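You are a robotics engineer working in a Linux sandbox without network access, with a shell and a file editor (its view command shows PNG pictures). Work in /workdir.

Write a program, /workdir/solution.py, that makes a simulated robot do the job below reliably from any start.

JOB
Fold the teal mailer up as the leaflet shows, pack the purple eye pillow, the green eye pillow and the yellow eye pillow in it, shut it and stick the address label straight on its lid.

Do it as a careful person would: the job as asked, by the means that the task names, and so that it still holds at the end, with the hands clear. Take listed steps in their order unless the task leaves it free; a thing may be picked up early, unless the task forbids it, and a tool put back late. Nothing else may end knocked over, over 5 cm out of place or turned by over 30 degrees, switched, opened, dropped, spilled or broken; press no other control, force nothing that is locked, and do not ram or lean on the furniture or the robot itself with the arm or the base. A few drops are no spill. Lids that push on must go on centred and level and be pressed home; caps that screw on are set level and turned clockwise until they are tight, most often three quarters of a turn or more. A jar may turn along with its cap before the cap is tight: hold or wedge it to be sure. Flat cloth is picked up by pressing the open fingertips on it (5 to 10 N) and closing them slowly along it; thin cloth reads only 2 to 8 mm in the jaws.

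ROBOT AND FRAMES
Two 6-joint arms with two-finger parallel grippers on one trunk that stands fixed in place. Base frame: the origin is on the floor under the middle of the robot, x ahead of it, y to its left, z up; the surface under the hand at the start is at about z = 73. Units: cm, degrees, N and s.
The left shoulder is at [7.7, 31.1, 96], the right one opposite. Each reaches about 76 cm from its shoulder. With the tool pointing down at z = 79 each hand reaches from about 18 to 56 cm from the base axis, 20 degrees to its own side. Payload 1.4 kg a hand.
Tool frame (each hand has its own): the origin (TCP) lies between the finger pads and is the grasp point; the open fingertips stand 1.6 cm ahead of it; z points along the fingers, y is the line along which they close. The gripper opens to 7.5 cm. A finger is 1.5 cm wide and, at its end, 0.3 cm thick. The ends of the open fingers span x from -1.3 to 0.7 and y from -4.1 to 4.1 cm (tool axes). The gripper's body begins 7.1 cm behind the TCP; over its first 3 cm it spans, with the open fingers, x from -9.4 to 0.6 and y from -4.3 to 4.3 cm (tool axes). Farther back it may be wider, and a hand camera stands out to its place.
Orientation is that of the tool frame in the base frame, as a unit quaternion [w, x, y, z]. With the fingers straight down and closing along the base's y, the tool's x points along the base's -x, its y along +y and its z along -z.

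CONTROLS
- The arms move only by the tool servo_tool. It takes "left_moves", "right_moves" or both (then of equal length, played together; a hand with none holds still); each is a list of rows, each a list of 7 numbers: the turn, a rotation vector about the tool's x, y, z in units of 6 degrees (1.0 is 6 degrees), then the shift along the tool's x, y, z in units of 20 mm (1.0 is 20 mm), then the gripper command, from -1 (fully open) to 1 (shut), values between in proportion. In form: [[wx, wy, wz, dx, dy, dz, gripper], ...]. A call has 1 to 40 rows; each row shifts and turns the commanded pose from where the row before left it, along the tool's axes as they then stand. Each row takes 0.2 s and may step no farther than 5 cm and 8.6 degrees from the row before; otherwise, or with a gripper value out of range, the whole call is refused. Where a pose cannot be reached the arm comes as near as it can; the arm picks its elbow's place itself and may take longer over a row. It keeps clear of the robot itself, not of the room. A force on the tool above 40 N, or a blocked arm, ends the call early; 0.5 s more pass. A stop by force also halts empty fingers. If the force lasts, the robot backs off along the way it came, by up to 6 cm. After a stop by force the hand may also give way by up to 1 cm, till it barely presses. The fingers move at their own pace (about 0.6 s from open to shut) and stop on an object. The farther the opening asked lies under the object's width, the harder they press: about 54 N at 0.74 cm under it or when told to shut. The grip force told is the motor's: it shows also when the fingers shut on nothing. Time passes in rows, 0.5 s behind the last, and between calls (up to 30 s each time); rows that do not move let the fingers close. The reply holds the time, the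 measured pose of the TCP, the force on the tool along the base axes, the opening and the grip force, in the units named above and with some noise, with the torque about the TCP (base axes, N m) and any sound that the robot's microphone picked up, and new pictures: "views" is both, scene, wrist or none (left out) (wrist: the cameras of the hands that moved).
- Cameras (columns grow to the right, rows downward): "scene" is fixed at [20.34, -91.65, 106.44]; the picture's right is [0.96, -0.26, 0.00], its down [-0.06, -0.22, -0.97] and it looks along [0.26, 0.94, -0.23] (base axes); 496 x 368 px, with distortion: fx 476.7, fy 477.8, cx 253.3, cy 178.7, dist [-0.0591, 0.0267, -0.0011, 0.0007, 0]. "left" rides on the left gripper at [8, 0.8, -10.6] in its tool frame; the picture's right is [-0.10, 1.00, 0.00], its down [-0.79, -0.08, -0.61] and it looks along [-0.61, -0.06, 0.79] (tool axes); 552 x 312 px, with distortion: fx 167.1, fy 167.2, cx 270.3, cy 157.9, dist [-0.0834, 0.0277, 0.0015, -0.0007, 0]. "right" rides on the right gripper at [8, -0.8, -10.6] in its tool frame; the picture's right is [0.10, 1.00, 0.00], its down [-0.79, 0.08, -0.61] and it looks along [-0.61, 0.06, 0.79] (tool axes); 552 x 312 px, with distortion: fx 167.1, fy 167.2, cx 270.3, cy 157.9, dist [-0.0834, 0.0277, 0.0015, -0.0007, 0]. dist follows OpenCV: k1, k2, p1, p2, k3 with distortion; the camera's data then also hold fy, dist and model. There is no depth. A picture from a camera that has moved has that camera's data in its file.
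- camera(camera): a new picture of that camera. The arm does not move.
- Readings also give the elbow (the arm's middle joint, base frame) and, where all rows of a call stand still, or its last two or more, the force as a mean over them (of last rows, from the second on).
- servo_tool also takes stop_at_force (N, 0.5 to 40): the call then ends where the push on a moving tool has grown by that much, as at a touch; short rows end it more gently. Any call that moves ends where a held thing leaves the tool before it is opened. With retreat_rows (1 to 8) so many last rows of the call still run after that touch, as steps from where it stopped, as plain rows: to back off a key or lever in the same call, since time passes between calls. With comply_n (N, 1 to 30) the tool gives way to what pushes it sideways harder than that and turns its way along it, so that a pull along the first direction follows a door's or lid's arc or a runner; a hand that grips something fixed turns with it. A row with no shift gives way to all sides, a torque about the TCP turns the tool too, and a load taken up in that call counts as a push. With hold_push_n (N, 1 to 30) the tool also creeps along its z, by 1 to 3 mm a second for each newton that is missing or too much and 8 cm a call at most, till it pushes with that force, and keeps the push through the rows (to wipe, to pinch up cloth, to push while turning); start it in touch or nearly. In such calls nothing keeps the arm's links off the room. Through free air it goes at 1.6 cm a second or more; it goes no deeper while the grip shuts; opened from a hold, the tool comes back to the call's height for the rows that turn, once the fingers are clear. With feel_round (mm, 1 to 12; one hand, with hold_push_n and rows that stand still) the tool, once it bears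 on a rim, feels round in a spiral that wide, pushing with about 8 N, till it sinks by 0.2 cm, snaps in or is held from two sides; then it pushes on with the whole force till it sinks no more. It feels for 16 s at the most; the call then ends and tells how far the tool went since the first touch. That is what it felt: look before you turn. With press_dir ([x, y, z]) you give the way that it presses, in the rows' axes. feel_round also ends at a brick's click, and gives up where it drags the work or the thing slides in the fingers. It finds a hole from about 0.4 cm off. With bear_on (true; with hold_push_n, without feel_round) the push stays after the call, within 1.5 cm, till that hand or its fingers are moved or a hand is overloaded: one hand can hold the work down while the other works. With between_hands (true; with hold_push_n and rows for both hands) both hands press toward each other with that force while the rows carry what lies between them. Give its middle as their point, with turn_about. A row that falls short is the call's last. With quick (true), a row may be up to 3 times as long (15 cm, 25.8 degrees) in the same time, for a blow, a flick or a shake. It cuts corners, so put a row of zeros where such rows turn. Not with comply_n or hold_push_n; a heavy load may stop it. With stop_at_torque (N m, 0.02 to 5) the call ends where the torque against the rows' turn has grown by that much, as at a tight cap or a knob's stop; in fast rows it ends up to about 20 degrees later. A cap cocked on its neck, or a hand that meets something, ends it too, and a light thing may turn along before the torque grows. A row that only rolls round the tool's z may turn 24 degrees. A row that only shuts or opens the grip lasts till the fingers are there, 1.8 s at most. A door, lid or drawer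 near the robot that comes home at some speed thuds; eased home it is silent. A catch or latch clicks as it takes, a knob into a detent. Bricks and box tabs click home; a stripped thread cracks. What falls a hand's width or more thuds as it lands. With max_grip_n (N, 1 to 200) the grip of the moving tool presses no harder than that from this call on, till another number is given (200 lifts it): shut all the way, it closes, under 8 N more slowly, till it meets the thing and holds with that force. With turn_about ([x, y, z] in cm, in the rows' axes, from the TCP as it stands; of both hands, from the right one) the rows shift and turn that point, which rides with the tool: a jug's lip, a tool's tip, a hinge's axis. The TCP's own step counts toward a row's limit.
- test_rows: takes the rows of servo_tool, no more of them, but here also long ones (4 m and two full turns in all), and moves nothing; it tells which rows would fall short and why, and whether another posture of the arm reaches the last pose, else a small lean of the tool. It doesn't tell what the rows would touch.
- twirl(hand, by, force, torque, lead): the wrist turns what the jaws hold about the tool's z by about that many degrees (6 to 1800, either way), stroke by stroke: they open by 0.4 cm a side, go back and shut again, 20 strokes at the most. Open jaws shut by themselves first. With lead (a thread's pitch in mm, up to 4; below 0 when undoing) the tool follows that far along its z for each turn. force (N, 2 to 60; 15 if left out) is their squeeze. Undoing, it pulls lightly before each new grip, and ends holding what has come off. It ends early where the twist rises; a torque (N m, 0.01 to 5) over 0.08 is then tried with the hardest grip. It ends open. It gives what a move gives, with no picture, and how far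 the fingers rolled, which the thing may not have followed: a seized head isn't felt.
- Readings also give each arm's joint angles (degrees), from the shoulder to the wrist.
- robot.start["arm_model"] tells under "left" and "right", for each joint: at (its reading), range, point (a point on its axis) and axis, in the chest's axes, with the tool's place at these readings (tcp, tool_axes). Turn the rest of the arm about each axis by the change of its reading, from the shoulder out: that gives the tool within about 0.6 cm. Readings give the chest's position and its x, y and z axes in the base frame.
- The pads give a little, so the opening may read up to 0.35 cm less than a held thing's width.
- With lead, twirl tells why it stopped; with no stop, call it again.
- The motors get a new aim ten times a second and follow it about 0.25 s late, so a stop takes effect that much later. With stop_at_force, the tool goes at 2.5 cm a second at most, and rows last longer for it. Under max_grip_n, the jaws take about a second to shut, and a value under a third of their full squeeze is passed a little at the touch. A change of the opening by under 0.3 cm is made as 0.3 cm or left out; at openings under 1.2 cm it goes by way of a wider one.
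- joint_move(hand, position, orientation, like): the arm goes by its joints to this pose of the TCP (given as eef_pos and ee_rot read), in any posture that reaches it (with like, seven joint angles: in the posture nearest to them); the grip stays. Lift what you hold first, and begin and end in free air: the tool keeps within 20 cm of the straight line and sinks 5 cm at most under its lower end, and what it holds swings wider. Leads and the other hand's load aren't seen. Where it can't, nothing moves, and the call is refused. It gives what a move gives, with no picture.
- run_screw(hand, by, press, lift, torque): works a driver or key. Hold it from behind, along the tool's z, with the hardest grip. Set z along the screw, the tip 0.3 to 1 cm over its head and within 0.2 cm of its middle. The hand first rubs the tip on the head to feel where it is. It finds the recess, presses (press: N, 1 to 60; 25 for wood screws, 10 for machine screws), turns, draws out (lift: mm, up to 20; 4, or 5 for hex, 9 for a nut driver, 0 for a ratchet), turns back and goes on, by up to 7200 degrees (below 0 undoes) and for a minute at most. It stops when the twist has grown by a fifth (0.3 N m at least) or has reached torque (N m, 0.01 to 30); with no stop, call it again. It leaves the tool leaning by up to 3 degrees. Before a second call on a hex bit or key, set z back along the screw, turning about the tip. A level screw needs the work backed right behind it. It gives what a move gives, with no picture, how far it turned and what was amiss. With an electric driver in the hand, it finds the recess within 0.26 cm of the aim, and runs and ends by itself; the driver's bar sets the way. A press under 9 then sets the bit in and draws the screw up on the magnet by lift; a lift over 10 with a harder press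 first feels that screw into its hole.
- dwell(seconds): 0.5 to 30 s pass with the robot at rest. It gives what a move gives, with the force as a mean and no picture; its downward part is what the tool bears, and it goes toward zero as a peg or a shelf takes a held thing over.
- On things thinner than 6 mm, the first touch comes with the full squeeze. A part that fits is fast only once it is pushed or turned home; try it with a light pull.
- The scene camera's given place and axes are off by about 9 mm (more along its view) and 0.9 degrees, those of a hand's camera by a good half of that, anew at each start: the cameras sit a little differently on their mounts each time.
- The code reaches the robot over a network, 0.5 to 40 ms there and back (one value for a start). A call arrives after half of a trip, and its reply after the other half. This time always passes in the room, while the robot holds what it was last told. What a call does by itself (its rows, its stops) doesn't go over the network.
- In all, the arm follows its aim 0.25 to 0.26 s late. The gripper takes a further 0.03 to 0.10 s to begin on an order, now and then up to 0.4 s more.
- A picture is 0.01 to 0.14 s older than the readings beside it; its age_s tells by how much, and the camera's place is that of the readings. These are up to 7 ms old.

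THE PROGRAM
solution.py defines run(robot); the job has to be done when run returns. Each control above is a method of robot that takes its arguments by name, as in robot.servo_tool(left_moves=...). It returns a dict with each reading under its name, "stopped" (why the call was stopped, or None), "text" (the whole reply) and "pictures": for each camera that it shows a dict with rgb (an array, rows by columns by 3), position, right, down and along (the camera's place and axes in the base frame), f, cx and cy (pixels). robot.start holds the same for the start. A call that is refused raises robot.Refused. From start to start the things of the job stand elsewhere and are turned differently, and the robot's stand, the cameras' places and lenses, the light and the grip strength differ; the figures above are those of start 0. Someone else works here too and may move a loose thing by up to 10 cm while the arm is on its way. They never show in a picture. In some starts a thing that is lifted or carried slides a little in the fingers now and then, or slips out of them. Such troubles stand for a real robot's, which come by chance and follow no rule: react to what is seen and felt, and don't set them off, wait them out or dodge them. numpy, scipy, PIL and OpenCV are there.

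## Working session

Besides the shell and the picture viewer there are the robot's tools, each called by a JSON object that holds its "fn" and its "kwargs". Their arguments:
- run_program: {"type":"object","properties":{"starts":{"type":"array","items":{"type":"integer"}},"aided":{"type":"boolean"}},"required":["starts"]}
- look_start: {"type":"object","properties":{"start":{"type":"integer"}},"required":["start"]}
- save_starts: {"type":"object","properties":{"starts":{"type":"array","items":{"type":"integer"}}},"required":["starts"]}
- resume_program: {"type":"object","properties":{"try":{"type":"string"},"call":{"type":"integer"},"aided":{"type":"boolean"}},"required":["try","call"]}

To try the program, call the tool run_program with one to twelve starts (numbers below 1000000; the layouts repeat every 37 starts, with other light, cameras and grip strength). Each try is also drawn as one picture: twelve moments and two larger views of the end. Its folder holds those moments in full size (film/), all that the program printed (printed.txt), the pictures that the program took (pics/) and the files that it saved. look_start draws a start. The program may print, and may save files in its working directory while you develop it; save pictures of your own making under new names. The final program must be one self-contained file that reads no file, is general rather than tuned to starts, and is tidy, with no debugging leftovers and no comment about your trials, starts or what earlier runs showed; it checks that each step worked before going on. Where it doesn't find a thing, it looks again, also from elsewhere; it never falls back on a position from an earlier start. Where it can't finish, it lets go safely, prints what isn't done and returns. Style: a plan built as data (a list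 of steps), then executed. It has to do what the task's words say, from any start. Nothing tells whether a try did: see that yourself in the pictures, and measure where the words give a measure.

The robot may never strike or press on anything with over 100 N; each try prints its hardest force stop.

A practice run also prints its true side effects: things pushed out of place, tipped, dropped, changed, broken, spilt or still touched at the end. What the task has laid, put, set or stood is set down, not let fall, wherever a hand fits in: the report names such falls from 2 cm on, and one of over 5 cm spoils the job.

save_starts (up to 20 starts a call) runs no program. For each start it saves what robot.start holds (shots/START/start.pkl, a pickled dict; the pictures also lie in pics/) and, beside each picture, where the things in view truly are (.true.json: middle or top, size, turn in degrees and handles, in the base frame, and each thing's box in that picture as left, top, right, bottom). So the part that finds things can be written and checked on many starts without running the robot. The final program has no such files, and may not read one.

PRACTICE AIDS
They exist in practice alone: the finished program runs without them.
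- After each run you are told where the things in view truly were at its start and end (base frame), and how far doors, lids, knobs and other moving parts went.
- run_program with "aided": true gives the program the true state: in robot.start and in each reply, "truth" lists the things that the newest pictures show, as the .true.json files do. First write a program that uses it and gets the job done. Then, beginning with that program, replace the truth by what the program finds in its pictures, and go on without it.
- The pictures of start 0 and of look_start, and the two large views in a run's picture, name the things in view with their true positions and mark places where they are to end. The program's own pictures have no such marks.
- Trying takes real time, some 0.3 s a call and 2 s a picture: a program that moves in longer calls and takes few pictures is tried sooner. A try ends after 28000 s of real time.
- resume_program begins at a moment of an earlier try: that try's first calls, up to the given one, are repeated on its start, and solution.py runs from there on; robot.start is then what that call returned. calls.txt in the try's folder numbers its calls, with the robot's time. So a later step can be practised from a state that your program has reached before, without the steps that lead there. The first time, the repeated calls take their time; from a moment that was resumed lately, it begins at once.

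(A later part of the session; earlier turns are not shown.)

```bash
cd /workdir; cat src/3_card* src/4_sight* src/5_eyes*
```

```text
# ---------------------------------------------------------------- the mailer

def card_panels():
    """Parent, a point of the crease, the direction away from it and the outline of each panel of the flat card.

    The origin is the middle of the base; u runs from its front to its back and v to the left.
    """
    def mirrored(half):
        return half + [(u, -v) for u, v in half[::-1]]

    panels = {'base': (None, None, None, mirrored([(-6.65, 10.8), (6.65, 10.8)])),
              'front': ('base', (-6.65, 0), (-1, 0), mirrored([(-6.65, 10.45), (-13.12, 10.45)])),
              'back': ('base', (6.65, 0), (1, 0), mirrored([(6.65, 10.45), (13.16, 10.45)])),
              'lid': ('back', (13.16, 0), (1, 0), mirrored([(13.16, 9.7), (26.1, 9.7)])),
              'tuck': ('lid', (26.1, 0), (1, 0), mirrored([(26.1, 9.3), (30.3, 9.1), (31.28, 8.67), (31.88, 7.6)]))}
    ear = [(6.9, 10.5), (6.9, 16.1), (7.3, 16.52), (11.3, 16.52), (12.78, 14.1), (12.92, 10.5)]
    wing = [(13.3, 9.7), (14.3, 11.88), (16.5, 13.82), (18.7, 15.04), (23.3, 15.04), (25.2, 9.7)]
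    for h, k in SIDE.items():
        for name, parent, v, outline in (
                ('front ear', 'front', 10.5, [(-u, v) for u, v in ear]), ('back ear', 'back', 10.5, ear),
                ('outer', 'base', 10.8, [(-6.7, 10.8), (-6.7, 17.33), (6.7, 17.33), (6.7, 10.8)]),
                ('top', f'{h} outer', 17.33, [(-6.43, 17.33), (-6.43, 18.01), (6.43, 18.01), (6.43, 17.33)]),
                ('inner', f'{h} top', 18.01, [(-6.43, 18.01), (-6.18, 24.27), (6.18, 24.27), (6.43, 18.01)]),
                ('wing', 'lid', 9.7, wing)):
            panels[f'{h} {name}'] = parent, (0, k * v), (0, k), [(u, k * v) for u, v in outline]
    return panels


def outline_samples():
    """Points along the panels' edges: their panel, place, outward direction and the crease that they lie on."""
    samples = []
    for i, (name, (_, _, _, outline)) in enumerate(PANELS.items()):
        outline = vec(*outline)
        for a, b in zip(outline, np.roll(outline, -1, 0)):
            length, along = norm(b - a), unit(b - a)
            out = vec(along[1], -along[0]) * np.sign((a - outline.mean(0)) @ vec(along[1], -along[0]))
            on = [j for j, (other, (parent, point, away, _)) in enumerate(PANELS.items())
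                  if parent and name in (parent, other) and abs(out @ away) > .99 and abs((a - point) @ away) < .2]
            for t in np.linspace(.4, length - .4, int(length / .7)) if length > 1.2 else ():
                u, v = a + t * along
                notch_or_tab = u < -13 and abs(v) < 1.4 or abs(v) > 24 and 2.1 < abs(u) < 5
                if not notch_or_tab:
                    samples.append((i, (u, v, 0), (*out, 0), on[0] if on else -1))
    return [np.array(column) for column in zip(*samples)]


def panel_grid(outline):
    outline = np.float32(outline)
    us, vs = (np.linspace(a, b, int((b - a) / .7) + 2) for a, b in zip(outline.min(0), outline.max(0)))
    return vec(*[(u, v, 0) for u in us for v in vs if cv2.pointPolygonTest(outline, (float(u), float(v)), True) > -.1])


def ancestors(name):
    return [name] + ancestors(PANELS[name][0]) if name else []


PANELS = card_panels()
NAMES = list(PANELS)
CORNERS = vec(*[[(*o[min(i, len(o) - 1)], 0) for i in range(8)] for *_, o in PANELS.values()])
CARRIES = np.array([[hinge in ancestors(name) for hinge in NAMES] for name in NAMES])
GRIDS = {name: panel_grid(panel[3]) for name, panel in PANELS.items()}
EDGE_PANEL, EDGE_POINT, EDGE_OUT, EDGE_CREASE = outline_samples()


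def crease(angle, length, rest=0):
    """The moment, in N cm, that holds a crease of this length at this angle."""
    return length / 42 * np.clip(angle - rest, 0, .33 * angle + 10.7)


class Card:
    """The mailer's place on the table and the angle of each crease."""

    def __init__(self, x, y, yaw):
        self.centre, self.yaw = vec(x, y, TABLE), yaw
        self.angle = dict.fromkeys(PANELS, 0.)

    def copy(self, place=None, angles=()):
        card = Card(*(place if place is not None else self.place()))
        card.angle = {**self.angle, **dict(angles)}
        return card

    def place(self):
        return vec(*self.centre[:2], self.yaw)

    def axes(self):
        return rot(EZ, self.yaw)

    def towards(self, u, v, z=0):
        return vec(u * cosd(self.yaw) - v * sind(self.yaw), u * sind(self.yaw) + v * cosd(self.yaw), z)

    def at(self, u, v, z=0):
        return self.centre + self.towards(u, v, z)

    def ori(self, tilt=0, lean=0, roll=0):
        """Fingers down, with the wrist tilted along u and leaning along v, and all that turned by roll."""
        return rot(EZ, self.yaw + roll) @ rot(EX, -lean) @ rot(EY, tilt) @ DOWN

    def frames(self, angles=()):
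        """For each panel the rotation and shift that take the flat card's coordinates to the base frame."""
        angle, frames = {**self.angle, **dict(angles)}, {'base': (self.axes(), self.centre + .15 * EZ)}
        for name, (parent, point, away, _) in list(PANELS.items())[1:]:
            (R, t), turn, point = frames[parent], rot((away[1], -away[0], 0), angle[name]), vec(*point, 0)
            frames[name] = R @ turn, t + R @ (point - turn @ point)
        return frames

    def on(self, name, u, v, w=0, angles=()):
        R, t = self.frames(angles)[name]
        return t + R @ vec(u, v, w)

    def corners(self):
        R, t = (np.array(a) for a in zip(*self.frames().values()))
        return t[:, None] + CORNERS @ flip(R)

    def cloud(self):
        return np.vstack([t + GRIDS[name] @ R.T for name, (R, t) in self.frames().items()])

    def raised(self):
        """A search tree of the points that stand off the table, or None."""
        points = self.cloud()
        points = points[points[:, 2] > TABLE + .8]
        return cKDTree(points) if len(points) else None


# ---------------------------------------------------------------- seeing the mailer

def sample(image, pixels):
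    x, y = np.float32(np.moveaxis(pixels, -1, 0))
    return cv2.remap(image, x, y, cv2.INTER_LINEAR, borderMode=cv2.BORDER_REPLICATE)


def tealness(rgb):
    return (np.minimum(rgb[..., 1], 1.15 * rgb[..., 2]) - rgb[..., 0]) / (rgb.mean(-1) + 15)


def pose_spread(shift, turn):
    return np.diag(np.repeat([shift, turn], 3) ** 2.)


class View:
    """A picture, its camera's pose, the covariance of that pose and the balls of the robot that may hide things."""

    def __init__(self, picture, p, R, covariance, balls):
        self.rgb = cv2.GaussianBlur(np.float32(picture['rgb']), (0, 0), .5)
        self.focus, self.middle = vec(picture['f'], picture['fy']), vec(picture['cx'], picture['cy'])
        self.distortion, self.size = vec(*picture['dist']), vec(*self.rgb.shape[1::-1])
        self.p, self.R, self.covariance, self.balls = p, R, covariance, balls
        self.coarse = None

    def moved(self, error):
        view = copy.copy(self)
        view.p, view.R = self.p + error[:3], from_rotvec(np.radians(error[3:])) @ self.R
        view.coarse = None
        return view

    def project(self, points):
        X = (points - self.p) @ self.R
        x, y = np.moveaxis(X[..., :2] / np.maximum(X[..., 2:], .01), -1, 0)
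        r, (k1, k2, p1, p2, k3) = np.minimum(x * x + y * y, 6), self.distortion
        scale = 1 + r * (k1 + r * (k2 + r * k3))
        return np.stack([x * scale + 2 * p1 * x * y + p2 * (r + 2 * x * x),
                         y * scale + p1 * (r + 2 * y * y) + 2 * p2 * x * y], -1) * self.focus + self.middle

    def rays(self, pixels):
        plane = (np.reshape(pixels, (-1, 1, 2)) - self.middle) / self.focus
        plane = cv2.undistortPointsIter(plane, np.eye(3), self.distortion, None, None, (3, 40, 1e-9))[:, 0]
        return unit(np.c_[plane, np.ones(len(plane))]) @ self.R.T

    def hidden(self, rays, distance):
        """Whether the robot stands in these rays before that distance."""
        centres, radii, distance = self.balls[0] - self.p, self.balls[1] + .4, np.reshape(distance, (-1, 1))
        along = rays @ centres.T
        near = (along > 0) & (norm(centres) ** 2 - along ** 2 < radii ** 2) & (norm(centres) > radii + 2.5)
        at_shelf = self.p + rays * np.maximum((83.4 - self.p[2]) / np.minimum(rays[:, 2:], -1e-3), 0)
        return (near & (along - radii < distance)).any(1) | (at_shelf[:, 0] < 17.5) & (abs(at_shelf[:, 1]) < 42)

    def shows(self, points):
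        pixels = self.project(points)
        inside = ((pixels > 4) & (pixels < self.size - 5)).all(-1) & ((points - self.p) @ self.R[:, 2] > 4)
        inside[inside] = ~self.hidden(unit(points[inside] - self.p), norm(points[inside] - self.p))
        return inside

    def evidence(self):
        """A coarse fan of rays, each with +1 if it shows teal, -1 if it shows something else, 0 if unknown."""
        if self.coarse is None:
            step = 3 if self.focus[0] > 250 else 4
            pixels = np.mgrid[2:self.size[0] - 2:step, 2:self.size[1] - 2:step].transpose(1, 2, 0)
            rgb, rays = sample(self.rgb, pixels).reshape(-1, 3), self.rays(pixels)
            vote = np.clip((tealness(rgb) - .14) / .12, -1, 1)
            vote[(rgb.min(1) > 235) | (rgb.max(1) < 14) | self.hidden(rays, 999) & (vote < .99)] = 0
            self.coarse = rays[vote != 0], vote[vote != 0]
        return self.coarse


def pierced(corners, eye, rays):
    """For each ray from the eye, which of the panels it passes through."""
    spokes = corners - eye
    fences = np.cross(spokes, np.roll(spokes, -1, 1))
    fences *= np.sign((fences.sum(1) * spokes.mean(1)).sum(-1))[:, None, None]
    inside = np.float32(fences.reshape(-1, 3)) @ np.float32(rays.T) >= 0
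    return inside.reshape(len(corners), 8, -1).all(1).T


def depth(corners, normals, eye, rays):
    """How far each ray runs to the card, and the panel that it meets."""
    reach = ((corners[:, 0] - eye) * normals).sum(1) / (rays @ normals.T + 1e-9)
    reach = np.where(pierced(corners, eye, rays), reach, np.inf)
    return reach.min(1), reach.argmin(1)


class Cover:
    """Scores how well a card covers what is teal around a place, and nothing else."""

    def __init__(self, views, around, radius):
        self.fans = []
        for view in views:
            rays, votes = view.evidence()
            near = norm(np.cross(rays, around - view.p)) < radius
            self.fans.append((view.p, rays[near], votes[near]))

    def score(self, card):
        corners = card.corners()
        return sum(votes @ pierced(corners, eye, rays).any(1) for eye, rays, votes in self.fans if len(rays))

    def best_place(self, card, step):
        start = card.place()
        found = minimize(lambda place: -self.score(card.copy(place)), start, method='Nelder-Mead',
                         options={'initial_simplex': start + np.r_[[ZERO], np.diag([step, step, 3 * step])],
                                  'xatol': .15, 'fatol': 5, 'maxfev': 90})
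        return card.copy(found.x)

    def best_angle(self, card, name, low, high):
        """The crease's angle by the outline; it stays as it is unless another is clearly better."""
        angles = np.r_[card.angle[name], np.arange(low, high, 4.)]
        scores = vec(*[self.score(card.copy(angles={name: a})) for a in angles])
        return angles[(scores - np.abs(angles - angles[0]) * .25 - 3 * (angles != angles[0])).argmax()]


def visible_edges(card, view):
    """The card's edges as a view should show them: pixel, normal, whether card lies beyond, and derivatives."""
    frames, corners = card.frames(), card.corners()
    R, t = (np.array(a) for a in zip(*frames.values()))
    points, out = t[EDGE_PANEL] + apply(R[EDGE_PANEL], EDGE_POINT), apply(R[EDGE_PANEL], EDGE_OUT)
    sight, normal = unit(points - view.p), R[EDGE_PANEL, :, 2]
    bent = np.abs(vec(*card.angle.values(), 90))[EDGE_CREASE] > 25
    keep = bent & view.shows(points)
    keep[keep] = depth(corners, R[..., 2], view.p, sight[keep])[0] > norm(points[keep] - view.p) - .25
    points, out, sight, normal, panel = (a[keep] for a in (points, out, sight, normal, EDGE_PANEL))
    facing, distance = (normal * sight).sum(1), norm(points - view.p)
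    across = unit(np.cross(np.cross(normal, out), sight))
    across *= np.sign((across * out).sum(1))[:, None]
    points = points - normal * (np.sign(facing) * np.where((out * sight).sum(1) < 0, .05, .12))[:, None]
    gap = np.maximum(.3, 2.5 * distance / view.focus[0])[:, None]
    beyond, met = depth(corners, R[..., 2], view.p, unit(points + gap * across - view.p))
    within = depth(corners, R[..., 2], view.p, unit(points - gap * across - view.p))[0]
    backed = np.isfinite(beyond)
    flush = backed & (np.abs((R[met, :, 2] * normal).sum(1)) > .9)
    keep = np.isfinite(within) & ~flush & (np.abs(facing) > .08)
    points, across, panel, backed, tangent = (a[keep] for a in (points, across, panel, backed, np.cross(normal, out)))
    pixels = view.project(points)
    slope = np.stack([view.project(points + 1e-3 * e) - pixels for e in np.eye(3)], -1) * 1e3
    normals = unit(apply(slope, tangent))[:, ::-1] * (1, -1)
    normals *= np.sign((normals * apply(slope, across)).sum(1))[:, None]
    gradient = apply(flip(slope), normals)

    def turning(about):
        return np.radians(np.cross(points - about, gradient))

    by_card = [gradient[:, 0], gradient[:, 1], turning(card.centre)[:, 2]]
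    for i, (name, (_, point, away, _)) in list(enumerate(PANELS.items()))[1:]:
        by_card.append(CARRIES[panel, i] * (turning(t[i] + R[i] @ vec(*point, 0)) @ R[i] @ vec(away[1], -away[0], 0)))
    return pixels, normals, backed, np.column_stack(by_card), -np.c_[gradient, turning(view.p)]


def find_edges(view, pixels, normals, backed, doubt):
    """How far along its normal each edge is found, whether it is, and whether it is lost in glare."""
    reach = int(min(3 * doubt.max(initial=0), 45)) + 6
    s = np.arange(-reach, reach + .1, .5)
    rgb = sample(view.rgb, pixels[:, None] + normals[:, None] * s[:, None])
    teal, shade = tealness(rgb), np.log(rgb[..., 1] + 12)
    inner, outer = np.minimum(teal[:, :-12], teal[:, 2:-10]), teal[:, 10:-2]
    rim = np.clip((teal[:, 4:-8] - teal[:, 8:-4]) / (np.abs(inner) + .3), 0, 2) * (outer < .5 * inner - .03)
    fold = np.clip(np.abs(shade[:, 4:-8] - shade[:, 8:-4]) * 2, 0, 2)
    strength = np.where(backed[:, None], fold, rim) * (inner > .12)
    score = np.minimum(strength, .5 + .2 * strength) * np.exp(-.5 * (s[6:-6] / (1.5 * doubt[:, None] + 1.5)) ** 2)
    rows, best = np.arange(len(pixels))[:, None], score.argmax(1)[:, None]
    mixed = np.where(backed[:, None], rgb[..., 1], rgb[..., 1] + rgb[..., 2] - 2 * rgb[..., 0])
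    mixed = mixed[rows, best + 6 + np.arange(-4, 5)]
    share = np.clip((mixed - mixed[:, -1:]) / (mixed[:, :1] - mixed[:, -1:] + 1e-6), 0, 1)
    glare = rgb[:, 2 * reach - 4].min(1) > 225
    return s[best[:, 0] + 6] + (share.sum(1) - 4.5) * .5, score.max(1) > .15, glare


class Fit:
    """Fits the card's place and creases, and the poses of the cameras, to the edges in some views."""

    def __init__(self, card, views, spread):
        """spread: how far x, y, yaw and each crease may be off."""
        n = len(spread)
        prior = np.diag(np.r_[np.square(spread), np.zeros(6 * len(views))])
        for i, view in enumerate(views):
            prior[n + 6 * i:n + 6 * i + 6, n + 6 * i:n + 6 * i + 6] = view.covariance
        x, covariance, stiffness = np.zeros(len(prior)), prior, np.linalg.inv(prior)
        for loose in (0, .25, .08, .02, .005, 0, 0):
            self.pose(card, views, x)
            J, offset, noise, doubt, backed, found, glare = self.observe(n, covariance + loose * prior)
            use = found & (~backed | (doubt < 3))
            step = np.zeros(len(x))
            for width in (1.5, .7, .3, .15):
                miss = offset - J @ step
                weight = use / (1 + (miss / (.8 + width * doubt)) ** 2) ** 2 / noise
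                self.information = J.T @ (J * weight[:, None])
                covariance = np.linalg.inv(self.information + stiffness)
                step = covariance @ (J.T @ (weight * offset) - stiffness @ x)
            x = x + step
        self.pose(card, views, x)
        self.covariance, self.errors = covariance, x[n:].reshape(-1, 6)
        self.doubt = dict(zip(['x', 'y', 'yaw'] + NAMES[1:], np.sqrt(np.diag(covariance))))
        good = found & (np.abs(miss) < 1.5)
        self.matched = (good & ~backed).sum()
        self.missed = (~backed & ~good & ~glare).sum()
        self.share = self.matched / max(self.matched + self.missed, 1)

    def pose(self, card, views, x):
        n = len(NAMES) + 2
        self.card = card.copy(card.place() + x[:3], {name: card.angle[name] + d for name, d in zip(NAMES[1:], x[3:])})
        self.views = [view.moved(error) for view, error in zip(views, x[n:].reshape(-1, 6))]

    def observe(self, n, covariance):
        parts = []
        for i, view in enumerate(self.views):
            pixels, normals, backed, by_card, by_camera = visible_edges(self.card, view)
            J = np.zeros((len(pixels), len(covariance)))
            J[:, :n], J[:, n + 6 * i:n + 6 * i + 6] = by_card, by_camera
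            doubt = np.sqrt(((J @ covariance) * J).sum(1))
            offset, *flags = find_edges(view, pixels, normals, backed, doubt) if len(J) else (doubt, backed, backed)
            noise = 4 * (.4 ** 2 + (.06 * norm(by_camera[:, :3])) ** 2) * (1 + 3 * backed)
            parts.append((J, offset, noise, doubt, backed, *flags))
        return [np.concatenate(column) for column in zip(*parts)]


def card_spread(shift, turn, creases=(), others=.01):
    return np.r_[shift, shift, turn, [dict(creases).get(name, others) for name in NAMES[1:]]]


def track(cards, views, unsure):
    """The best fit from some guesses of a card that may have moved; `unsure` tells how far the creases may be off."""
    card = cards[0]
    cover, spread = Cover(views, card.at(4, 0, 4), 42), card_spread(.6, 2.5, unsure, .7)

    def rebent(guess):
        for name, doubt in unsure.items():
            if doubt > 7:
                low, high = np.clip(guess.angle[name] + vec(-8, 5) * doubt, -20, 178)
                guess = guess.copy(angles={name: cover.best_angle(guess, name, low, high)})
        return guess

    def quality(fit):
        return fit.matched - .7 * fit.missed + cover.score(fit.card) / 15

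    best = max((Fit(guess, views, spread) for guess in (*cards, rebent(card))), key=quality)
    if best.share < .8:
        starts = [card.copy(card.place() + (x, y, 0)) for x in (0, -6, 6) for y in (0, -6, 6)]
        moved = cover.best_place(max(starts, key=cover.score), 2)
        wide = card_spread(1, 4, {name: doubt + 3 for name, doubt in unsure.items()}, 1)
        other = max((Fit(guess, views, wide) for guess in (card, moved, rebent(moved))), key=quality)
        best = other if quality(other) > quality(best) + 10 else best
    return best


def find_flat(views):
    """Search the whole table for the flat card; None if no teal is in sight."""
    spots = []
    for view in views:
        rays, votes = view.evidence()
        rays = rays[(votes > .5) & (rays[:, 2] < -.2)]
        spots += list((view.p + rays * ((TABLE - view.p[2]) / rays[:, 2:]))[:, :2])
    spots = vec(*[s for s in spots if 5 < s[0] < 65 and abs(s[1]) < 55])
    if len(spots) < 50:
        return None
    x, y = np.median(spots, 0)
    cover = Cover(views, vec(x, y, TABLE), 50)
    guesses = [Card(x + dx, y + dy, yaw) for dx in (-10, -3, 4) for dy in (-8, 0, 8) for yaw in range(-60, 61, 20)]
    guesses = sorted(guesses, key=cover.score)[-2:]
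    return max((cover.best_place(card, 3) for card in guesses), key=cover.score)


# ---------------------------------------------------------------- the cameras

SCENE = 'scene'
UNKNOWNS = {'card': slice(0, 3), LEFT: slice(3, 33), RIGHT: slice(33, 63), SCENE: slice(63, 69)}
MOUNT_SPREAD = np.repeat([.5, .35], 3)
PRIOR = np.r_[3, 3, 6, ERROR_SPREAD, MOUNT_SPREAD, ERROR_SPREAD, MOUNT_SPREAD, [.8] * 3, [.7] * 3]
WOBBLE = {LEFT: pose_spread(.1, .28), RIGHT: pose_spread(.1, .28), SCENE: pose_spread(.02, .02)}


def given_pose(picture):
    return vec(*picture['position']), frame(picture['along'], x=picture['right'])


def pose_change(start, end):
    return np.r_[end[0] - start[0], np.degrees(to_rotvec(end[1] @ start[1].T))]


class Shot:
    """A picture, and how the arms stood for it."""

    def __init__(self, driver, camera, picture):
        self.camera, self.picture = camera, picture
        self.stand = {h: (driver.q(h), driver.opening(h)) for h in HANDS}


class Eyes:
    """Knows where the cameras truly are. It learns that, and the errors of the arms, from shots of the flat card."""

    def __init__(self, driver):
        self.driver, self.mount = driver, {}
        for h in HANDS:
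            (p, R), (eye, axes) = driver.reading(h), given_pose(driver.robot.start['pictures'][h])
            self.mount[h] = (eye - p) @ R, R.T @ axes
        self.reset()

    def reset(self):
        self.errors, self.covariance = np.zeros(len(PRIOR)), np.diag(PRIOR ** 2)

    def shoot(self, camera):
        return Shot(self.driver, camera, self.driver.robot.camera(camera=camera)['pictures'][camera])

    def pose(self, shot, errors):
        e = errors[UNKNOWNS[shot.camera]]
        if shot.camera == SCENE:
            (p, R), (offset, turn) = given_pose(shot.picture), (ZERO, np.eye(3))
        else:
            p, R = self.driver.arm[shot.camera].true(shot.stand[shot.camera][0], e[:-6])
            offset, turn = self.mount[shot.camera]
        return p + R @ (offset + e[-6:-3]), R @ from_rotvec(np.radians(e[-3:])) @ turn

    def pose_to_card(self, shot, errors, card):
        """The camera's pose with the card's own error moved over to it."""
        (p, R), back = self.pose(shot, errors), rot(EZ, -errors[2])
        return card.centre + back @ (p - card.centre - vec(*errors[:2], 0)), back @ R

    def slopes(self, shot, pose):
        """A pose that depends on the errors, and its derivatives."""
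        now, H = pose(self.errors), np.zeros((6, len(PRIOR)))
        for i in np.r_[UNKNOWNS['card'], UNKNOWNS[shot.camera]]:
            H[:, i] = pose_change(now, pose(self.errors + .01 * np.eye(len(PRIOR))[i])) * 100
        return now, H

    def view(self, shot, card=None):
        """The shot with its camera's pose: in the base frame or, while calibrating, relative to the card."""
        now, H = self.slopes(shot, lambda e: self.pose_to_card(shot, e, card) if card else self.pose(shot, e))
        balls = []
        for h, (q, opening) in shot.stand.items():
            balls.append(self.driver.arm[h].balls(q, opening)[:2])
            if h == shot.camera:
                p, R = self.driver.arm[h].true(q)
                centres = (balls[-1][0] - p) @ R - self.mount[h][0] - self.errors[UNKNOWNS[h]][-6:-3]
                balls[-1] = now[0] + centres @ self.mount[h][1] @ now[1].T, balls[-1][1]
        balls = [np.concatenate(column) for column in zip(*balls)]
        stretched = 1 if shot.camera == SCENE else ramp(shot.stand[shot.camera][0][2], 25, 12, 55, 1)
        return View(shot.picture, *now, H @ self.covariance @ H.T + stretched * WOBBLE[shot.camera], balls)

    def measure(self, shot, card):
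        """Where a shot was taken from, going by the card's edges, and how much that tells; None if none are seen."""
        fit = Fit(card, [self.view(shot, card)], card_spread(.001, .001))
        told = fit.information[-6:, -6:]
        told = np.linalg.solve(np.eye(6) + told @ WOBBLE[shot.camera], told)
        return (shot, (fit.views[0].p, fit.views[0].R), told) if fit.matched > 25 and fit.share > .6 else None

    def solve(self, measures, card, rounds):
        """Update the errors from these measures; gives how far each of them is off, in squared spreads."""
        for _ in range(rounds):
            told_all, pull, misses = np.diag(PRIOR ** -2), -self.errors / PRIOR ** 2, []
            for shot, seen, told in measures:
                now, H = self.slopes(shot, lambda e: self.pose_to_card(shot, e, card))
                miss = pose_change(now, seen)
                misses.append(miss @ told @ miss)
                weight = 1 / max(1, misses[-1] / 20) ** 2 if rounds > 1 else 1
                told_all, pull = told_all + weight * H.T @ told @ H, pull + weight * H.T @ told @ miss
            self.covariance = np.linalg.inv(told_all)
            self.errors = self.errors + self.covariance @ pull
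        for h in HANDS:
            self.driver.recalibrate(h, self.errors[UNKNOWNS[h]][:-6])
        return vec(*misses)

    def calibrate(self, shots, card):
        """Gives the card's place and, for each shot, whether it agrees with the others."""
        self.reset()
        measures = []
        for shot in shots:
            measures += filter(None, [self.measure(shot, card)])
            self.solve(measures, card, 1)
        self.solve(measures, card, 3)
        measures = list(filter(None, (self.measure(shot, card) for shot in shots)))
        agreeing = [m[0] for m, miss in zip(measures, self.solve(measures, card, 3)) if miss < 30]
        card, self.errors[:3] = card.copy(card.place() + self.errors[:3]), 0
        known = self.covariance[:, :3]
        self.covariance = self.covariance - known @ np.linalg.solve(known[:3], known.T)
        return card, [shot in agreeing for shot in shots]
```

```bash
cd /workdir; cat src/7a* src/7b*
```

```text
# ---------------------------------------------------------------- how the hands stand to the card

def flat_pinch(card, u, v, length, R, opening):
    """One finger on a crease at (u, v), the other beyond the edge of the panel; the tool point is the former."""
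    out = card.towards(0, np.sign(v))
    R = rot(np.cross(out, EZ), -2.3) @ R
    at = tip(-np.sign(R[:, 1] @ out) * (opening / 2 + .15), -.3 - .7 * np.clip(8 * R[2, 0], -1, 1))
    return Way(card.at(u, v, .25) - out * max(opening - length - .45, .15), R, opening, at)


def rolled(card, way, a):
    """A flat pinch, rolled about its crease so that the panel rises."""
    return way.turned(way.p, rot(card.towards(np.sign((way.p - card.centre) @ card.axes()[:, 1]), 0), a))


def inner_handle(card, up, tilt, u):
    """Open fingers before and round the raised inner wall on the right, and shut ones that hold it `up` degrees."""
    grip = Way(card.at(u, -17.9 - 3 * cosd(up), .15 + 3 * sind(up)), card.ori(tilt, up - 90), 0, tip())
    o = ramp(up, 45, 3.8, 70, 6)
    around = grip.but(o=o, at=tip(o / 2 - 1.5))
    return [around.but(4.5 * card.towards(0, -cosd(up), sind(up))), around, grip]


def pin(card, u, v, *tilts):
    return Way(card.at(u, v, .3), card.ori(*tilts), 0, tip())


def under_lid(card, a, rest=0, o=None, du=None):
    """The left hand's lower finger bears the lid while the back wall stands at a degrees."""
    along, behind = card.towards(cosd(a), 0, sind(a)), lambda a: card.towards(sind(a), 0, -cosd(a))
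    r, o = ramp(a, 8, 12, 25, 9, 100, 9, 135, 9.8), (.7 if a < 60 else 2.5) if o is None else o
    du = ramp(a, 10, -.2, 40, -.25, 70, -.3, 90, -.3, 115, -.12, 145, -.1) if du is None else du
    wrist = card.towards(du, 1, ramp(a, 10, .4, 25, .3, 60, .25, 90, .3, 115, .35, 145, .42))
    p = card.at(6.65, ramp(a, 8, 10.5, 25, 8.6, 70, 8.6, 100, 8.9), .15) + r * along + .3 * behind(a)
    R = frame(-wrist, y=behind(a - ramp(a, 90, 0, 115, 15)))
    return Way(p, R, o, tip(o / 2 + .15), -behind(a) * crease(a, 21, rest) / r)


def under_wing(card, v):
    return under_lid(card, 3, o=3).slack(p=card.at(19, v, .4))


def round_lid(card, a):
    """Open fingers on either side of the lid, and the way there."""
    way = under_lid(card, a, du=0).slack(o=6, at=tip(1.1))
    return [way.but(card.towards(0, 8, 2.4)), way]


def behind_wall(card, a, rest=0, push=0, out=0):
    """Shut fingers behind the lid and, farther over, behind the back wall itself."""
    r, behind = ramp(a, 80, 10, 90, 9.5, 102, 8, 115, 5.3), card.towards(sind(a), 0, -cosd(a))
    p = card.at(6.65 + r * cosd(a), ramp(a, 80, 9, 102, 8) + out, .15 + r * sind(a)) + .45 * behind
    tilt, lean = ramp(a, 80, 62, 115, 40, 140, 20), ramp(a, 60, 12, 75, 5, 115, -15, 140, -10)
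    R = card.ori(tilt, lean, ramp(a, 80, 75, 140, 62))
    return Way(p, R, 0, tip(), -behind * (push + crease(a, 21, rest) / r))


def ear_handle(card, a, o=0, out=0):
    """The left front ear between the fingers, with the front wall at a degrees."""
    R, swing = card.axes() @ rot(EY, a), ramp(a, 0, 0, 20, 12, 45, 25, 70, 33)
    up, along = -R[:, 0], R @ vec(0, cosd(30), sind(30))
    fingers = frame(-along * cosd(swing) - up * sind(swing), y=R @ vec(0, sind(30), -cosd(30)))
    force = R[:, 2] * crease(a, 21) / 3.4 * (o == 0)
    return Way(card.at(-6.65, 10.5 + out, .15) + 3.6 * up + 2.2 * along, fingers, o, tip(), force)


def wall_clamp(card, o, push=9, u=-6.1):
    """The right hand's rear finger stands on the base, behind the front wall."""
    return Way(card.at(u, -7.5, .3), card.ori(-20, 2 * (o < 1), 90), o, tip(-o / 2), -push * EZ)


def behind_ear(card, h, wall, a):
    """Shut fingers that push an ear which stands at a degrees."""
    k, name = SIDE[h], f'{h} {wall} ear'
    R, t = card.frames({name: a})[name]
    if wall == 'back':
        u = ramp(a, 30, 9.5, 80, 9.95)
        tilts = (ramp(a, 10, -12, 60, -25, 100, -35, 150, -42), k * ramp(a, 0, 47, 100, 32, 165, 22),
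                 k * ramp(a, 20, 0, 60, 15))
    else:
        u, tilts = -9.95, (ramp(a, 100, 0, 150, 10), k * ramp(a, 100, 20, 150, 30), k * 30)
    p = t + R @ vec(u, k * 14.8, ramp(a, -26, -1.9, 0, -1.3, 60, -.7))
    return Way(p, card.ori(*tilts), 0, tip(), R[:, 2] * crease(a, 6) / 4.3)


def beside_ear(card, h, wall, a):
    """From where the fingers get behind an ear."""
    return behind_ear(card, h, wall, a).slack(card.towards(0, 3 * SIDE[h], 2.5) if wall == 'back' else 5 * EZ)


def ear_tips(card, a, o=0, push=0):
    """The tips of both left ears between the fingers, with the back wall at a degrees."""
    p = card.on('left back ear', 7.85, 15.6, 0, {'back': a, 'left back ear': 90})
    return Way(p, card.ori(ramp(a, 70, -52, 91, -40)), o, tip(), -push * EZ)


def before_wing(card, a):
    return Way(card.on('left wing', 20, 13.7, .6, {'left wing': a}), card.ori(-40, 25), 0, tip(x=-1))


def under_side(card, h, v):
    return Way(card.at(0, SIDE[h] * v, .8), card.ori(-33, 50 if h == LEFT else -36), 0, tip())


def rolling(card, h, outer, bend, r, lean, o=None):
    """One finger on the inner wall, r from its crease. With no opening given, the other bears the outer wall."""
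    def way(a):
        return vec(cosd(a), sind(a))

    k, top, inner = SIDE[h], ramp(bend, 0, 0, 40, 9, 100, 16, 150, 25, 180, 70), outer + bend
    lever, normal = 6.53 * way(outer) + .68 * way(outer + top) + r * way(inner), way(inner + 90)
    p, force = vec(10.8, .15) + lever - .33 * normal, normal * crease(outer, 13) / max(lever @ way(inner), 8)
    if outer > 80:
        force = ramp(inner, 140, -1.5, 180, -2, 255, -1), min(normal[1] * (crease(bend - top, 13) / r + .7), -.5)
    if o is None:
        o = max((.15 - (lever - .33 * normal) @ way(outer - 90)) / (way(-lean) @ way(outer - 90)) - .15, .9)
    R = card.ori(ramp(inner, 205, -33, 255, -42), k * lean)
    return Way(card.at(1.5, k * p[0], p[1]), R, o, tip(-k * (o / 2 + .15)), card.towards(0, k * force[0], force[1]))


def rolls(card, h):
    """The waypoints that roll a side wall up and over, as far as 55 degrees past level."""
    return [rolling(card, h, *stage) for stage in (
        (10, 12, 4.8, 48, 0), (14, 14, 4.8, 50, 0), (25, 19, 4.8, 50, 0), (40, 24, 4.8, 50, 0), (54, 31, 4.8, 50, 4),
        (70, 45, 4.8, 50, 7.5), (84, 62, 4.8, 50), (91, 85, 4.8, 36), (91, 115, 4.8, 20), (91, 145, 4.6, 8))]


def side_grip(card, h, u, z, tilt, o):
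    return Way(card.at(u, SIDE[h] * 10.46, z), card.ori(tilt), o, tip())


def palm_on_side(card, h, o):
    return Way(card.at(-4.3, SIDE[h] * 10.46, 7.2), card.ori(-47), o, vec(.5, 0, -7.1))


def face_grip(card, h, name, u, v, swing, o, angles, forward=0, up=1):
    """Fingers from the side on both faces of the lid or one of its flaps."""
    R, t = card.frames(angles)[name]
    fingers = R @ frame((-sind(swing), -SIDE[h] * cosd(swing), 0), x=-EX * up)
    return Way(t + R @ vec(u, SIDE[h] * v, forward), fingers, o, tip())


def tuck_grip(card, a, o=0, v=6.8):
    way = face_grip(card, LEFT, 'tuck', 29.3, v, 15, o, {'tuck': a}, up=-1)
    return way.but(T=card.towards(0, -1) * crease(a, 19) / 100 * (o == 0))


def wing_grip(card, h, a, o=0, v=11.8):
    way = face_grip(card, h, f'{h} wing', 20.3, v, 32, o, {f'{h} wing': a})
    return way.but(T=-SIDE[h] * EZ * crease(a, 12) / 100 * (o == 0))


def beside_lid(card, h, a, gap, v):
    """One finger behind the lid, which stands at a degrees, and the other so far in front of it."""
    u, swing = (20.6, 15) if h == LEFT else (21.6, 17)
    return face_grip(card, h, 'lid', u, v, swing, gap + .8, {'lid': a}, gap / 2 - .4)


def behind_wing(card, h, a, rest):
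    r = ramp(a, 40, 2.7, 90, 3.7, 120, 4)
    way = beside_lid(card, h, 0, r * sind(a) + .15, 9.7 + r * cosd(a) + .15 * sind(a))
    return way.but(F=card.towards(0, -SIDE[h]) * crease(a + 4, 12, rest) / r * sind(a))


def lid_grip(card, h, a, share=1.):
    """The lid and its folded wing between the fingers, with its hinge pressed down."""
    way, force = beside_lid(card, h, a, 1.1, 6.6), -5 * EZ
    torque = np.cross(card.at(6.65, SIDE[h] * 7, 6.65) - way.p, force) + card.towards(0, -1) * crease(a, 19)
    return way.but(o=0, F=force * share, T=torque * share / 100)


def backstop(card):
    return Way(card.at(7.3, 2, 5.6), card.ori(47, 0, 75), 0, tip())


def straddle(card, lid, tuck, r, tilt, o=None):
    """One finger on the tuck flap, r from its crease, and the other on the lid."""
    def way(a):
        return card.towards(-sind(a), 0, cosd(a))

    corner, across = card.at(6.65, 0, 6.66) + 12.94 * way(lid), card.towards(cosd(tilt), 0, -sind(tilt))
    p, normal = corner + r * way(lid + tuck) - .15 * way(lid + tuck + 90), -way(lid + 90)
    if o is None:
        o = np.clip(((corner - p) @ normal + .15) / (across @ normal), 0, 7.5)
    R = frame(card.towards(-sind(tilt), 0, -cosd(tilt)), x=card.towards(0, -1))
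    bend = crease(tuck, 19, 49) / r
    pull = (crease(lid, 21, 30) - bend * (r + 12.94 * cosd(tuck))) / (12.94 * sind(tuck))
    force = bend * way(lid + tuck + 90) + pull * way(lid + tuck)
    return Way(p, R @ rot(EY, -10), o, tip(-np.sign(R[:, 1] @ across) * o / 2), force)


def level_pinch(p, heading, dip, o):
    """Fingers one above the other."""
    return Way(p, frame(vec(cosd(heading) * cosd(dip), sind(heading) * cosd(dip), -sind(dip)), y=-EZ), o, tip())


def label_grip(label, swing, o=0):
    """The end of the label that hangs over its feeder, between the fingers."""
    return level_pinch(label.centre + label.R @ vec(-3.2, np.clip(-swing / 40, -1.7, 1.7), 0), label.yaw + swing, 30, o)


def on_lid(card, u, z=0):
    """A point of the line along which the label is to lie."""
    return card.on('lid', 19.7 - u, -2, -.15 - z)


def laying(card, swing, a, z=0):
    """The held end of the label, which leans by a degrees and whose far end is on the lid."""
    p = on_lid(card, 4.5 - 7.7 * cosd(a), 7.7 * sind(a) + z) + card.towards(0, np.clip(-swing / 40, -1.7, 1.7))
    return level_pinch(p, card.yaw + swing, np.clip(a - 3, 22, 30), 0)


def pillow_grip(pillow, turn, tilt, along, lean, twist=0):
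    p = pillow.centre + rot(EZ, pillow.yaw + turn) @ vec(along, 0, -.55 + 3 * abs(sind(lean)) + .5 * abs(sind(tilt)))
    return Way(p, rot(EZ, pillow.yaw + turn + twist) @ rot(EX, -lean) @ rot(EY, tilt) @ DOWN, 7.5, tip())


def pillow_balls(pillow, way):
    """Balls that fill a pillow, in the frame of the tool that has gripped it."""
    points = pillow.centre + vec(*itertools.product((-5, -2.5, 2.5, 5), (-1.8, 1.8), (0,))) @ pillow.R.T
    return np.c_[(points - way.point()) @ way.R, np.full((len(points), 2), (.9, FINGER))]


def stacked(card, level):
    return Block(card.at(1, 0, .3 + PILLOW[2] * (level + .5)), card.yaw + 90, PILLOW, 0)


# The waypoints that decide where the card should lie for each part of the work.

def flat_work(card):
    pinch = flat_pinch(card, 19.6, 9.7, 5.34, card.ori(-35), 6.6)
    return {LEFT: [pinch, rolled(card, pinch, 38), under_wing(card, 16.7),
                   *(under_lid(card, a) for a in (8, 25, 55, 90, 120, 146)), round_lid(card, 70)[0],
                   behind_wall(card, 59, out=8), *(behind_wall(card, a) for a in (70, 110, 156))],
            RIGHT: [*inner_handle(card, 58, -15, -4.5), pin(card, -3.5, -9.2, -12, -50),
                    pin(card, -5.2, -14.8, 5, -35)]}


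def front_work(card):
    card = card.copy(angles={'front': 86, 'back': 75})
    return {LEFT: [flat_pinch(card, -9.5, 10.5, 6.02, card.ori(), 7.3), ear_handle(card, 0, 2.2, 5),
                   ear_handle(card, 70), round_lid(card, 80)[0], ear_tips(card, 69), ear_tips(card, 91),
                   *(behind_ear(card, LEFT, wall, a) for wall in ('front', 'back') for a in (-26, 60, 160))],
            RIGHT: [pin(card, .5, -6, -22, -25), wall_clamp(card, 7.5), wall_clamp(card, 0)]}


def side_work(card, h):
    card = card.copy(angles={'front': 86, 'back': 90})
    return {h: [under_side(card, h, 25.7), *rolls(card, h), palm_on_side(card, h, 0), beside_ear(card, h, 'back', -26),
                *(behind_ear(card, h, wall, a) for wall in ('front', 'back') for a in (-26, 60, 160))],
            OTHER[h]: [ear_tips(card, 91) if h == RIGHT else side_grip(card, RIGHT, 1.5, 1, -38, 0)]}


def lid_work(card):
    card = card.copy(angles={'back': 90})
    ways = {h: [wing_grip(card, h, 3, 3.5, 17.5), wing_grip(card, h, 78), beside_lid(card, h, 0, 1.7, 16.5),
                lid_grip(card, h, 0)] for h in HANDS}
    ways[LEFT] += [tuck_grip(card, 0, 3, 12), tuck_grip(card, 50), tuck_grip(card, 104), lid_grip(card, LEFT, 58)]
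    ways[RIGHT] += [side_grip(card, RIGHT, -1, 3, -42, 0)]
    return ways


def pack_work(card):
    return {LEFT: [pillow_grip(stacked(card, 0), 180, tilt, 0, -12).but(z * EZ) for tilt in (0, -20) for z in (0, 9)],
            RIGHT: [side_grip(card, RIGHT, -1, 3, -42, 0)]}


def shut_work(card):
    card = card.copy(angles={'back': 90, 'lid': 90})
    return {LEFT: [backstop(card).but(card.towards(1.5, 0, 1)), beside_lid(card, LEFT, 29, 3.4, 15), lid_grip(card, LEFT, 29)],
            RIGHT: [straddle(card, 30, 49, 3.9, -20), straddle(card, 56, 114, 3.6, -30), laying(card, 0, 33, 3),
                    laying(card, 0, 6).but(card.towards(-5, 0))]}


# ---------------------------------------------------------------- getting about

def hover(way, up):
    """Above a waypoint, with the fingers nearer to plumb."""
    return way.slack(up * EZ, R=from_rotvec(.4 * np.cross(way.R[:, 2], -EZ)) @ way.R)


def home(h):
    return Way(vec(31, 33 * SIDE[h], 93), DOWN)


class Worker:
    """Moves the hands round the things on the table and keeps track of the card."""

    def __init__(self, robot):
        self.driver = Driver(robot)
        self.eyes, self.arm, self.way = Eyes(self.driver), self.driver.arm, self.driver.way
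        self.card, self.blocks, self.unsure, self.rivals, self.sites, self.held = None, {}, {}, [], {}, {}

    def move(self, h, *ways, **options):
        self.driver.move({h: list(ways)}, **options)

    def room(self, h, Q, opening, card, fingers=False, other=None):
        """Room to spare at each posture, with the other hand where it is or at the waypoint given."""
        g = OTHER[h]
        q, o = (self.arm[g].joints(other), other.o) if other else (self.driver.aim[g], self.way[g].o)
        room = clearance(self.arm[h].balls(Q, opening), self.arm[g].balls(q, o), card, self.blocks, fingers)
        return np.min(list(room.values()), 0)

    def rooms(self, h, ways, card=None, other=None):
        """Room to spare at each waypoint, counting that of the joints too."""
        Q = self.arm[h].solve(np.array([w.point() for w in ways]), np.array([w.R for w in ways]))
        pressing = Q + [self.arm[h].sag(q, way, 1) for q, way in zip(Q, ways)]
        return np.min([self.room(h, Q, ways[0].o or 0, card, other=other), (Arm.margin(Q) - 4) / 3,
                       clearance(self.arm[h].balls(pressing, 0))['shelf'] + 1.2], 0)

    def choose(self, h, make, *choices, card=None, other=None):
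        """The first choice for which the waypoints that `make` gives have room, or else the roomiest; and its room."""
        options = sorted(itertools.product(*map(enumerate, choices)), key=lambda o: sum(rank for rank, _ in o))
        options = [[value for _, value in option] for option in options]
        rooms = self.rooms(h, [way for option in options for way in make(*option)], card, other)
        rooms = np.minimum(rooms.reshape(len(options), -1).min(1), .2)
        return options[rooms.argmax()], rooms.max()

    def route(self, h, goal, opening):
        """Postures that lead to the goal round the card, the other things and the other arm."""
        arm, start, card = self.arm[h], self.driver.aim[h], self.card and self.card.raised()

        def room(Q):
            tips = arm.balls(Q, opening)[0][..., 2].min(-1) - TABLE - 1
            return np.minimum(self.room(h, Q, opening, card, fingers=True), tips)

        def lack(vias):
            stops = [start, *vias, goal]
            Q = np.vstack([np.linspace(a, b, int(np.abs(b - a).max() / 3) + 2) for a, b in zip(stops, stops[1:])])
            away = norm(arm.true(Q)[0][:, None] - places)
            return (np.minimum((at_ends - .3 + .2 * away).min(1), 1.5) - room(Q)).max()

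        at_ends, places = room(np.array([start, goal])), arm.true(np.array([start, goal]))[0]
        random, best = np.random.default_rng(0), (lack([]), [])
        for i in range(240):
            if best[0] <= 0:
                break
            vias = []
            for t in [random.uniform(.2, .8)] if i % 2 else (.1, .9):
                p, R = arm.true(start + t * (goal - start))
                aside = vec(-4, 3 * SIDE[h], 6) + 5 * random.normal(size=3)
                vias.append(arm.solve(p + aside * min(.4 + i / 30, 1.5), R))
            if arm.margin(np.array(vias)).min() > 3:
                best = min(best, (lack(vias), vias), key=lambda found: found[0])
        if best[0] > 2.5:
            raise Trouble(f'no free way for the {h} hand')
        return best[1]

    def go(self, h, way):
        """Travel through free air."""
        self.driver.set_offset(h, ZERO)
        vias = self.route(h, self.arm[h].joints(way), max(way.o or 0, self.way[h].o))
        vias = [Way(*self.arm[h].true(q), way.o, joint=True) for q in vias]
        self.move(h, *vias, way.but(joint=True), speed=24, turn=42)

    def lift(self, h, shift):
        self.move(h, self.way[h].slack(), self.way[h].slack(shift), speed=14)

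    def home(self, *hands):
        for h in hands:
            self.go(h, home(h))

    def accept(self, h):
        """Let a hand that has taken hold of something stay where it has got to."""
        way = self.way[h]
        self.move(h, way.but((self.driver.point(h, way.at) - way.p) * (1, 1, 0)))

    def require(self, condition, trouble):
        if not condition:
            raise Trouble(trouble)

    def gap(self, h, expected):
        """The opening of a hand."""
        return self.driver.opening(h)

    def require_grip(self, h, what, thickness=.3, tolerance=.2):
        self.require(abs(self.gap(h, thickness) - thickness) < tolerance, f'the {h} hand does not hold the {what}')

    def require_bent(self, name, low, high=180):
        angle = self.card.angle[name]
        self.require(low <= angle <= high, f'the {name} panel stands at {angle:.0f} degrees')

    def let_go(self, h):
        """Open a hand a little and draw it back along its fingers, or upwards if there is no room for that."""
        way = self.way[h].slack()
        self.move(h, way)
        if self.driver.opening(h) < 2.5:
            way = way.but(o=2.5)
            self.move(h, way, hold=2, grip=200)
        (up, back), _ = self.choose(h, lambda up, back: [way.but(back * unit(up * EZ - way.R[:, 2]))],
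                                    (0, 1, 4), (8, 5))
        self.move(h, way.but(back * unit(up * EZ - way.R[:, 2])), speed=8)

    def free_hands(self):
        """Take the hands off the card, however they hold it."""
        for h in sorted(HANDS, key=lambda h: norm(self.way[h].F)):
            near = cKDTree(self.card.cloud()).query(self.driver.point(h, tip()))[0] < 5 if self.card else False
            if near and h not in self.held:
                self.let_go(h)

    def give_up(self):
        """Let go of everything and take the hands away, as far as that can be done."""
        self.held.clear()
        for action in (self.free_hands, *(lambda h=h: self.go(h, home(h).but(o=3)) for h in HANDS)):
            with contextlib.suppress(Trouble, self.driver.robot.Refused):
                action()

    def recover(self):
        self.free_hands()
        if self.card:
            self.unsure = {name: 12 for name in self.unsure}
            self.inspect(*(h for h in HANDS if h not in self.held))

    def expect(self, angles, doubt=10, *rivals):
        """The next look starts from these angles, and also from any rivals."""
        self.card, self.rivals = self.card.copy(angles=angles), self.rivals + list(rivals)
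        self.unsure.update(dict.fromkeys(angles, doubt))

    def views(self, *cameras):
        return [self.eyes.view(self.eyes.shoot(camera)) for camera in cameras]

    def look(self, *hands, aim=None):
        """Fit the card to new pictures; tells whether it was seen. The hand `aim` learns how far off it stands."""
        views = self.views(*hands, SCENE)
        fit = track([self.card, *(self.card.copy(angles=angles) for angles in self.rivals)], views, self.unsure)
        if fit.matched < 30 or fit.share < .5:
            return False
        self.card = self.card.copy(fit.card.place(), {name: fit.card.angle[name] for name in self.unsure})
        self.rivals = []
        self.unsure = {name: max(min(fit.doubt[name], 6), 3) for name in self.unsure}
        if aim:
            error, eye = fit.errors[hands.index(aim)], views[hands.index(aim)].p
            offset = error[:3] + np.cross(np.radians(error[3:]), self.driver.point(aim, tip()) - eye)
            self.driver.set_offset(aim, np.clip(offset, -.5, .5))
        return True

    def approach(self, h, make):
        """Go to the waypoint that `make` gives and look at the card; follow it if it has been moved."""
        for _ in range(3):
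            before = make()
            self.go(h, before)
            if not self.look(h, aim=h):
                self.inspect(h)
                self.go(h, make())
                return
            if norm(make().p - before.p) < 1.5:
                return

    def inspect(self, *hands):
        """Look at the card from one place after another until it is seen."""
        for u, v, z, tilt, lean in ((-9, 19, 15, -20, 20), (-12, 10, 20, -25, 5), (0, 27, 20, 0, 35)):
            for h in hands:
                self.go(h, Way(self.card.at(u, SIDE[h] * v, z), self.card.ori(tilt, SIDE[h] * lean)))
            if self.look(*hands):
                return
        raise Trouble('the mailer is not in sight')
```

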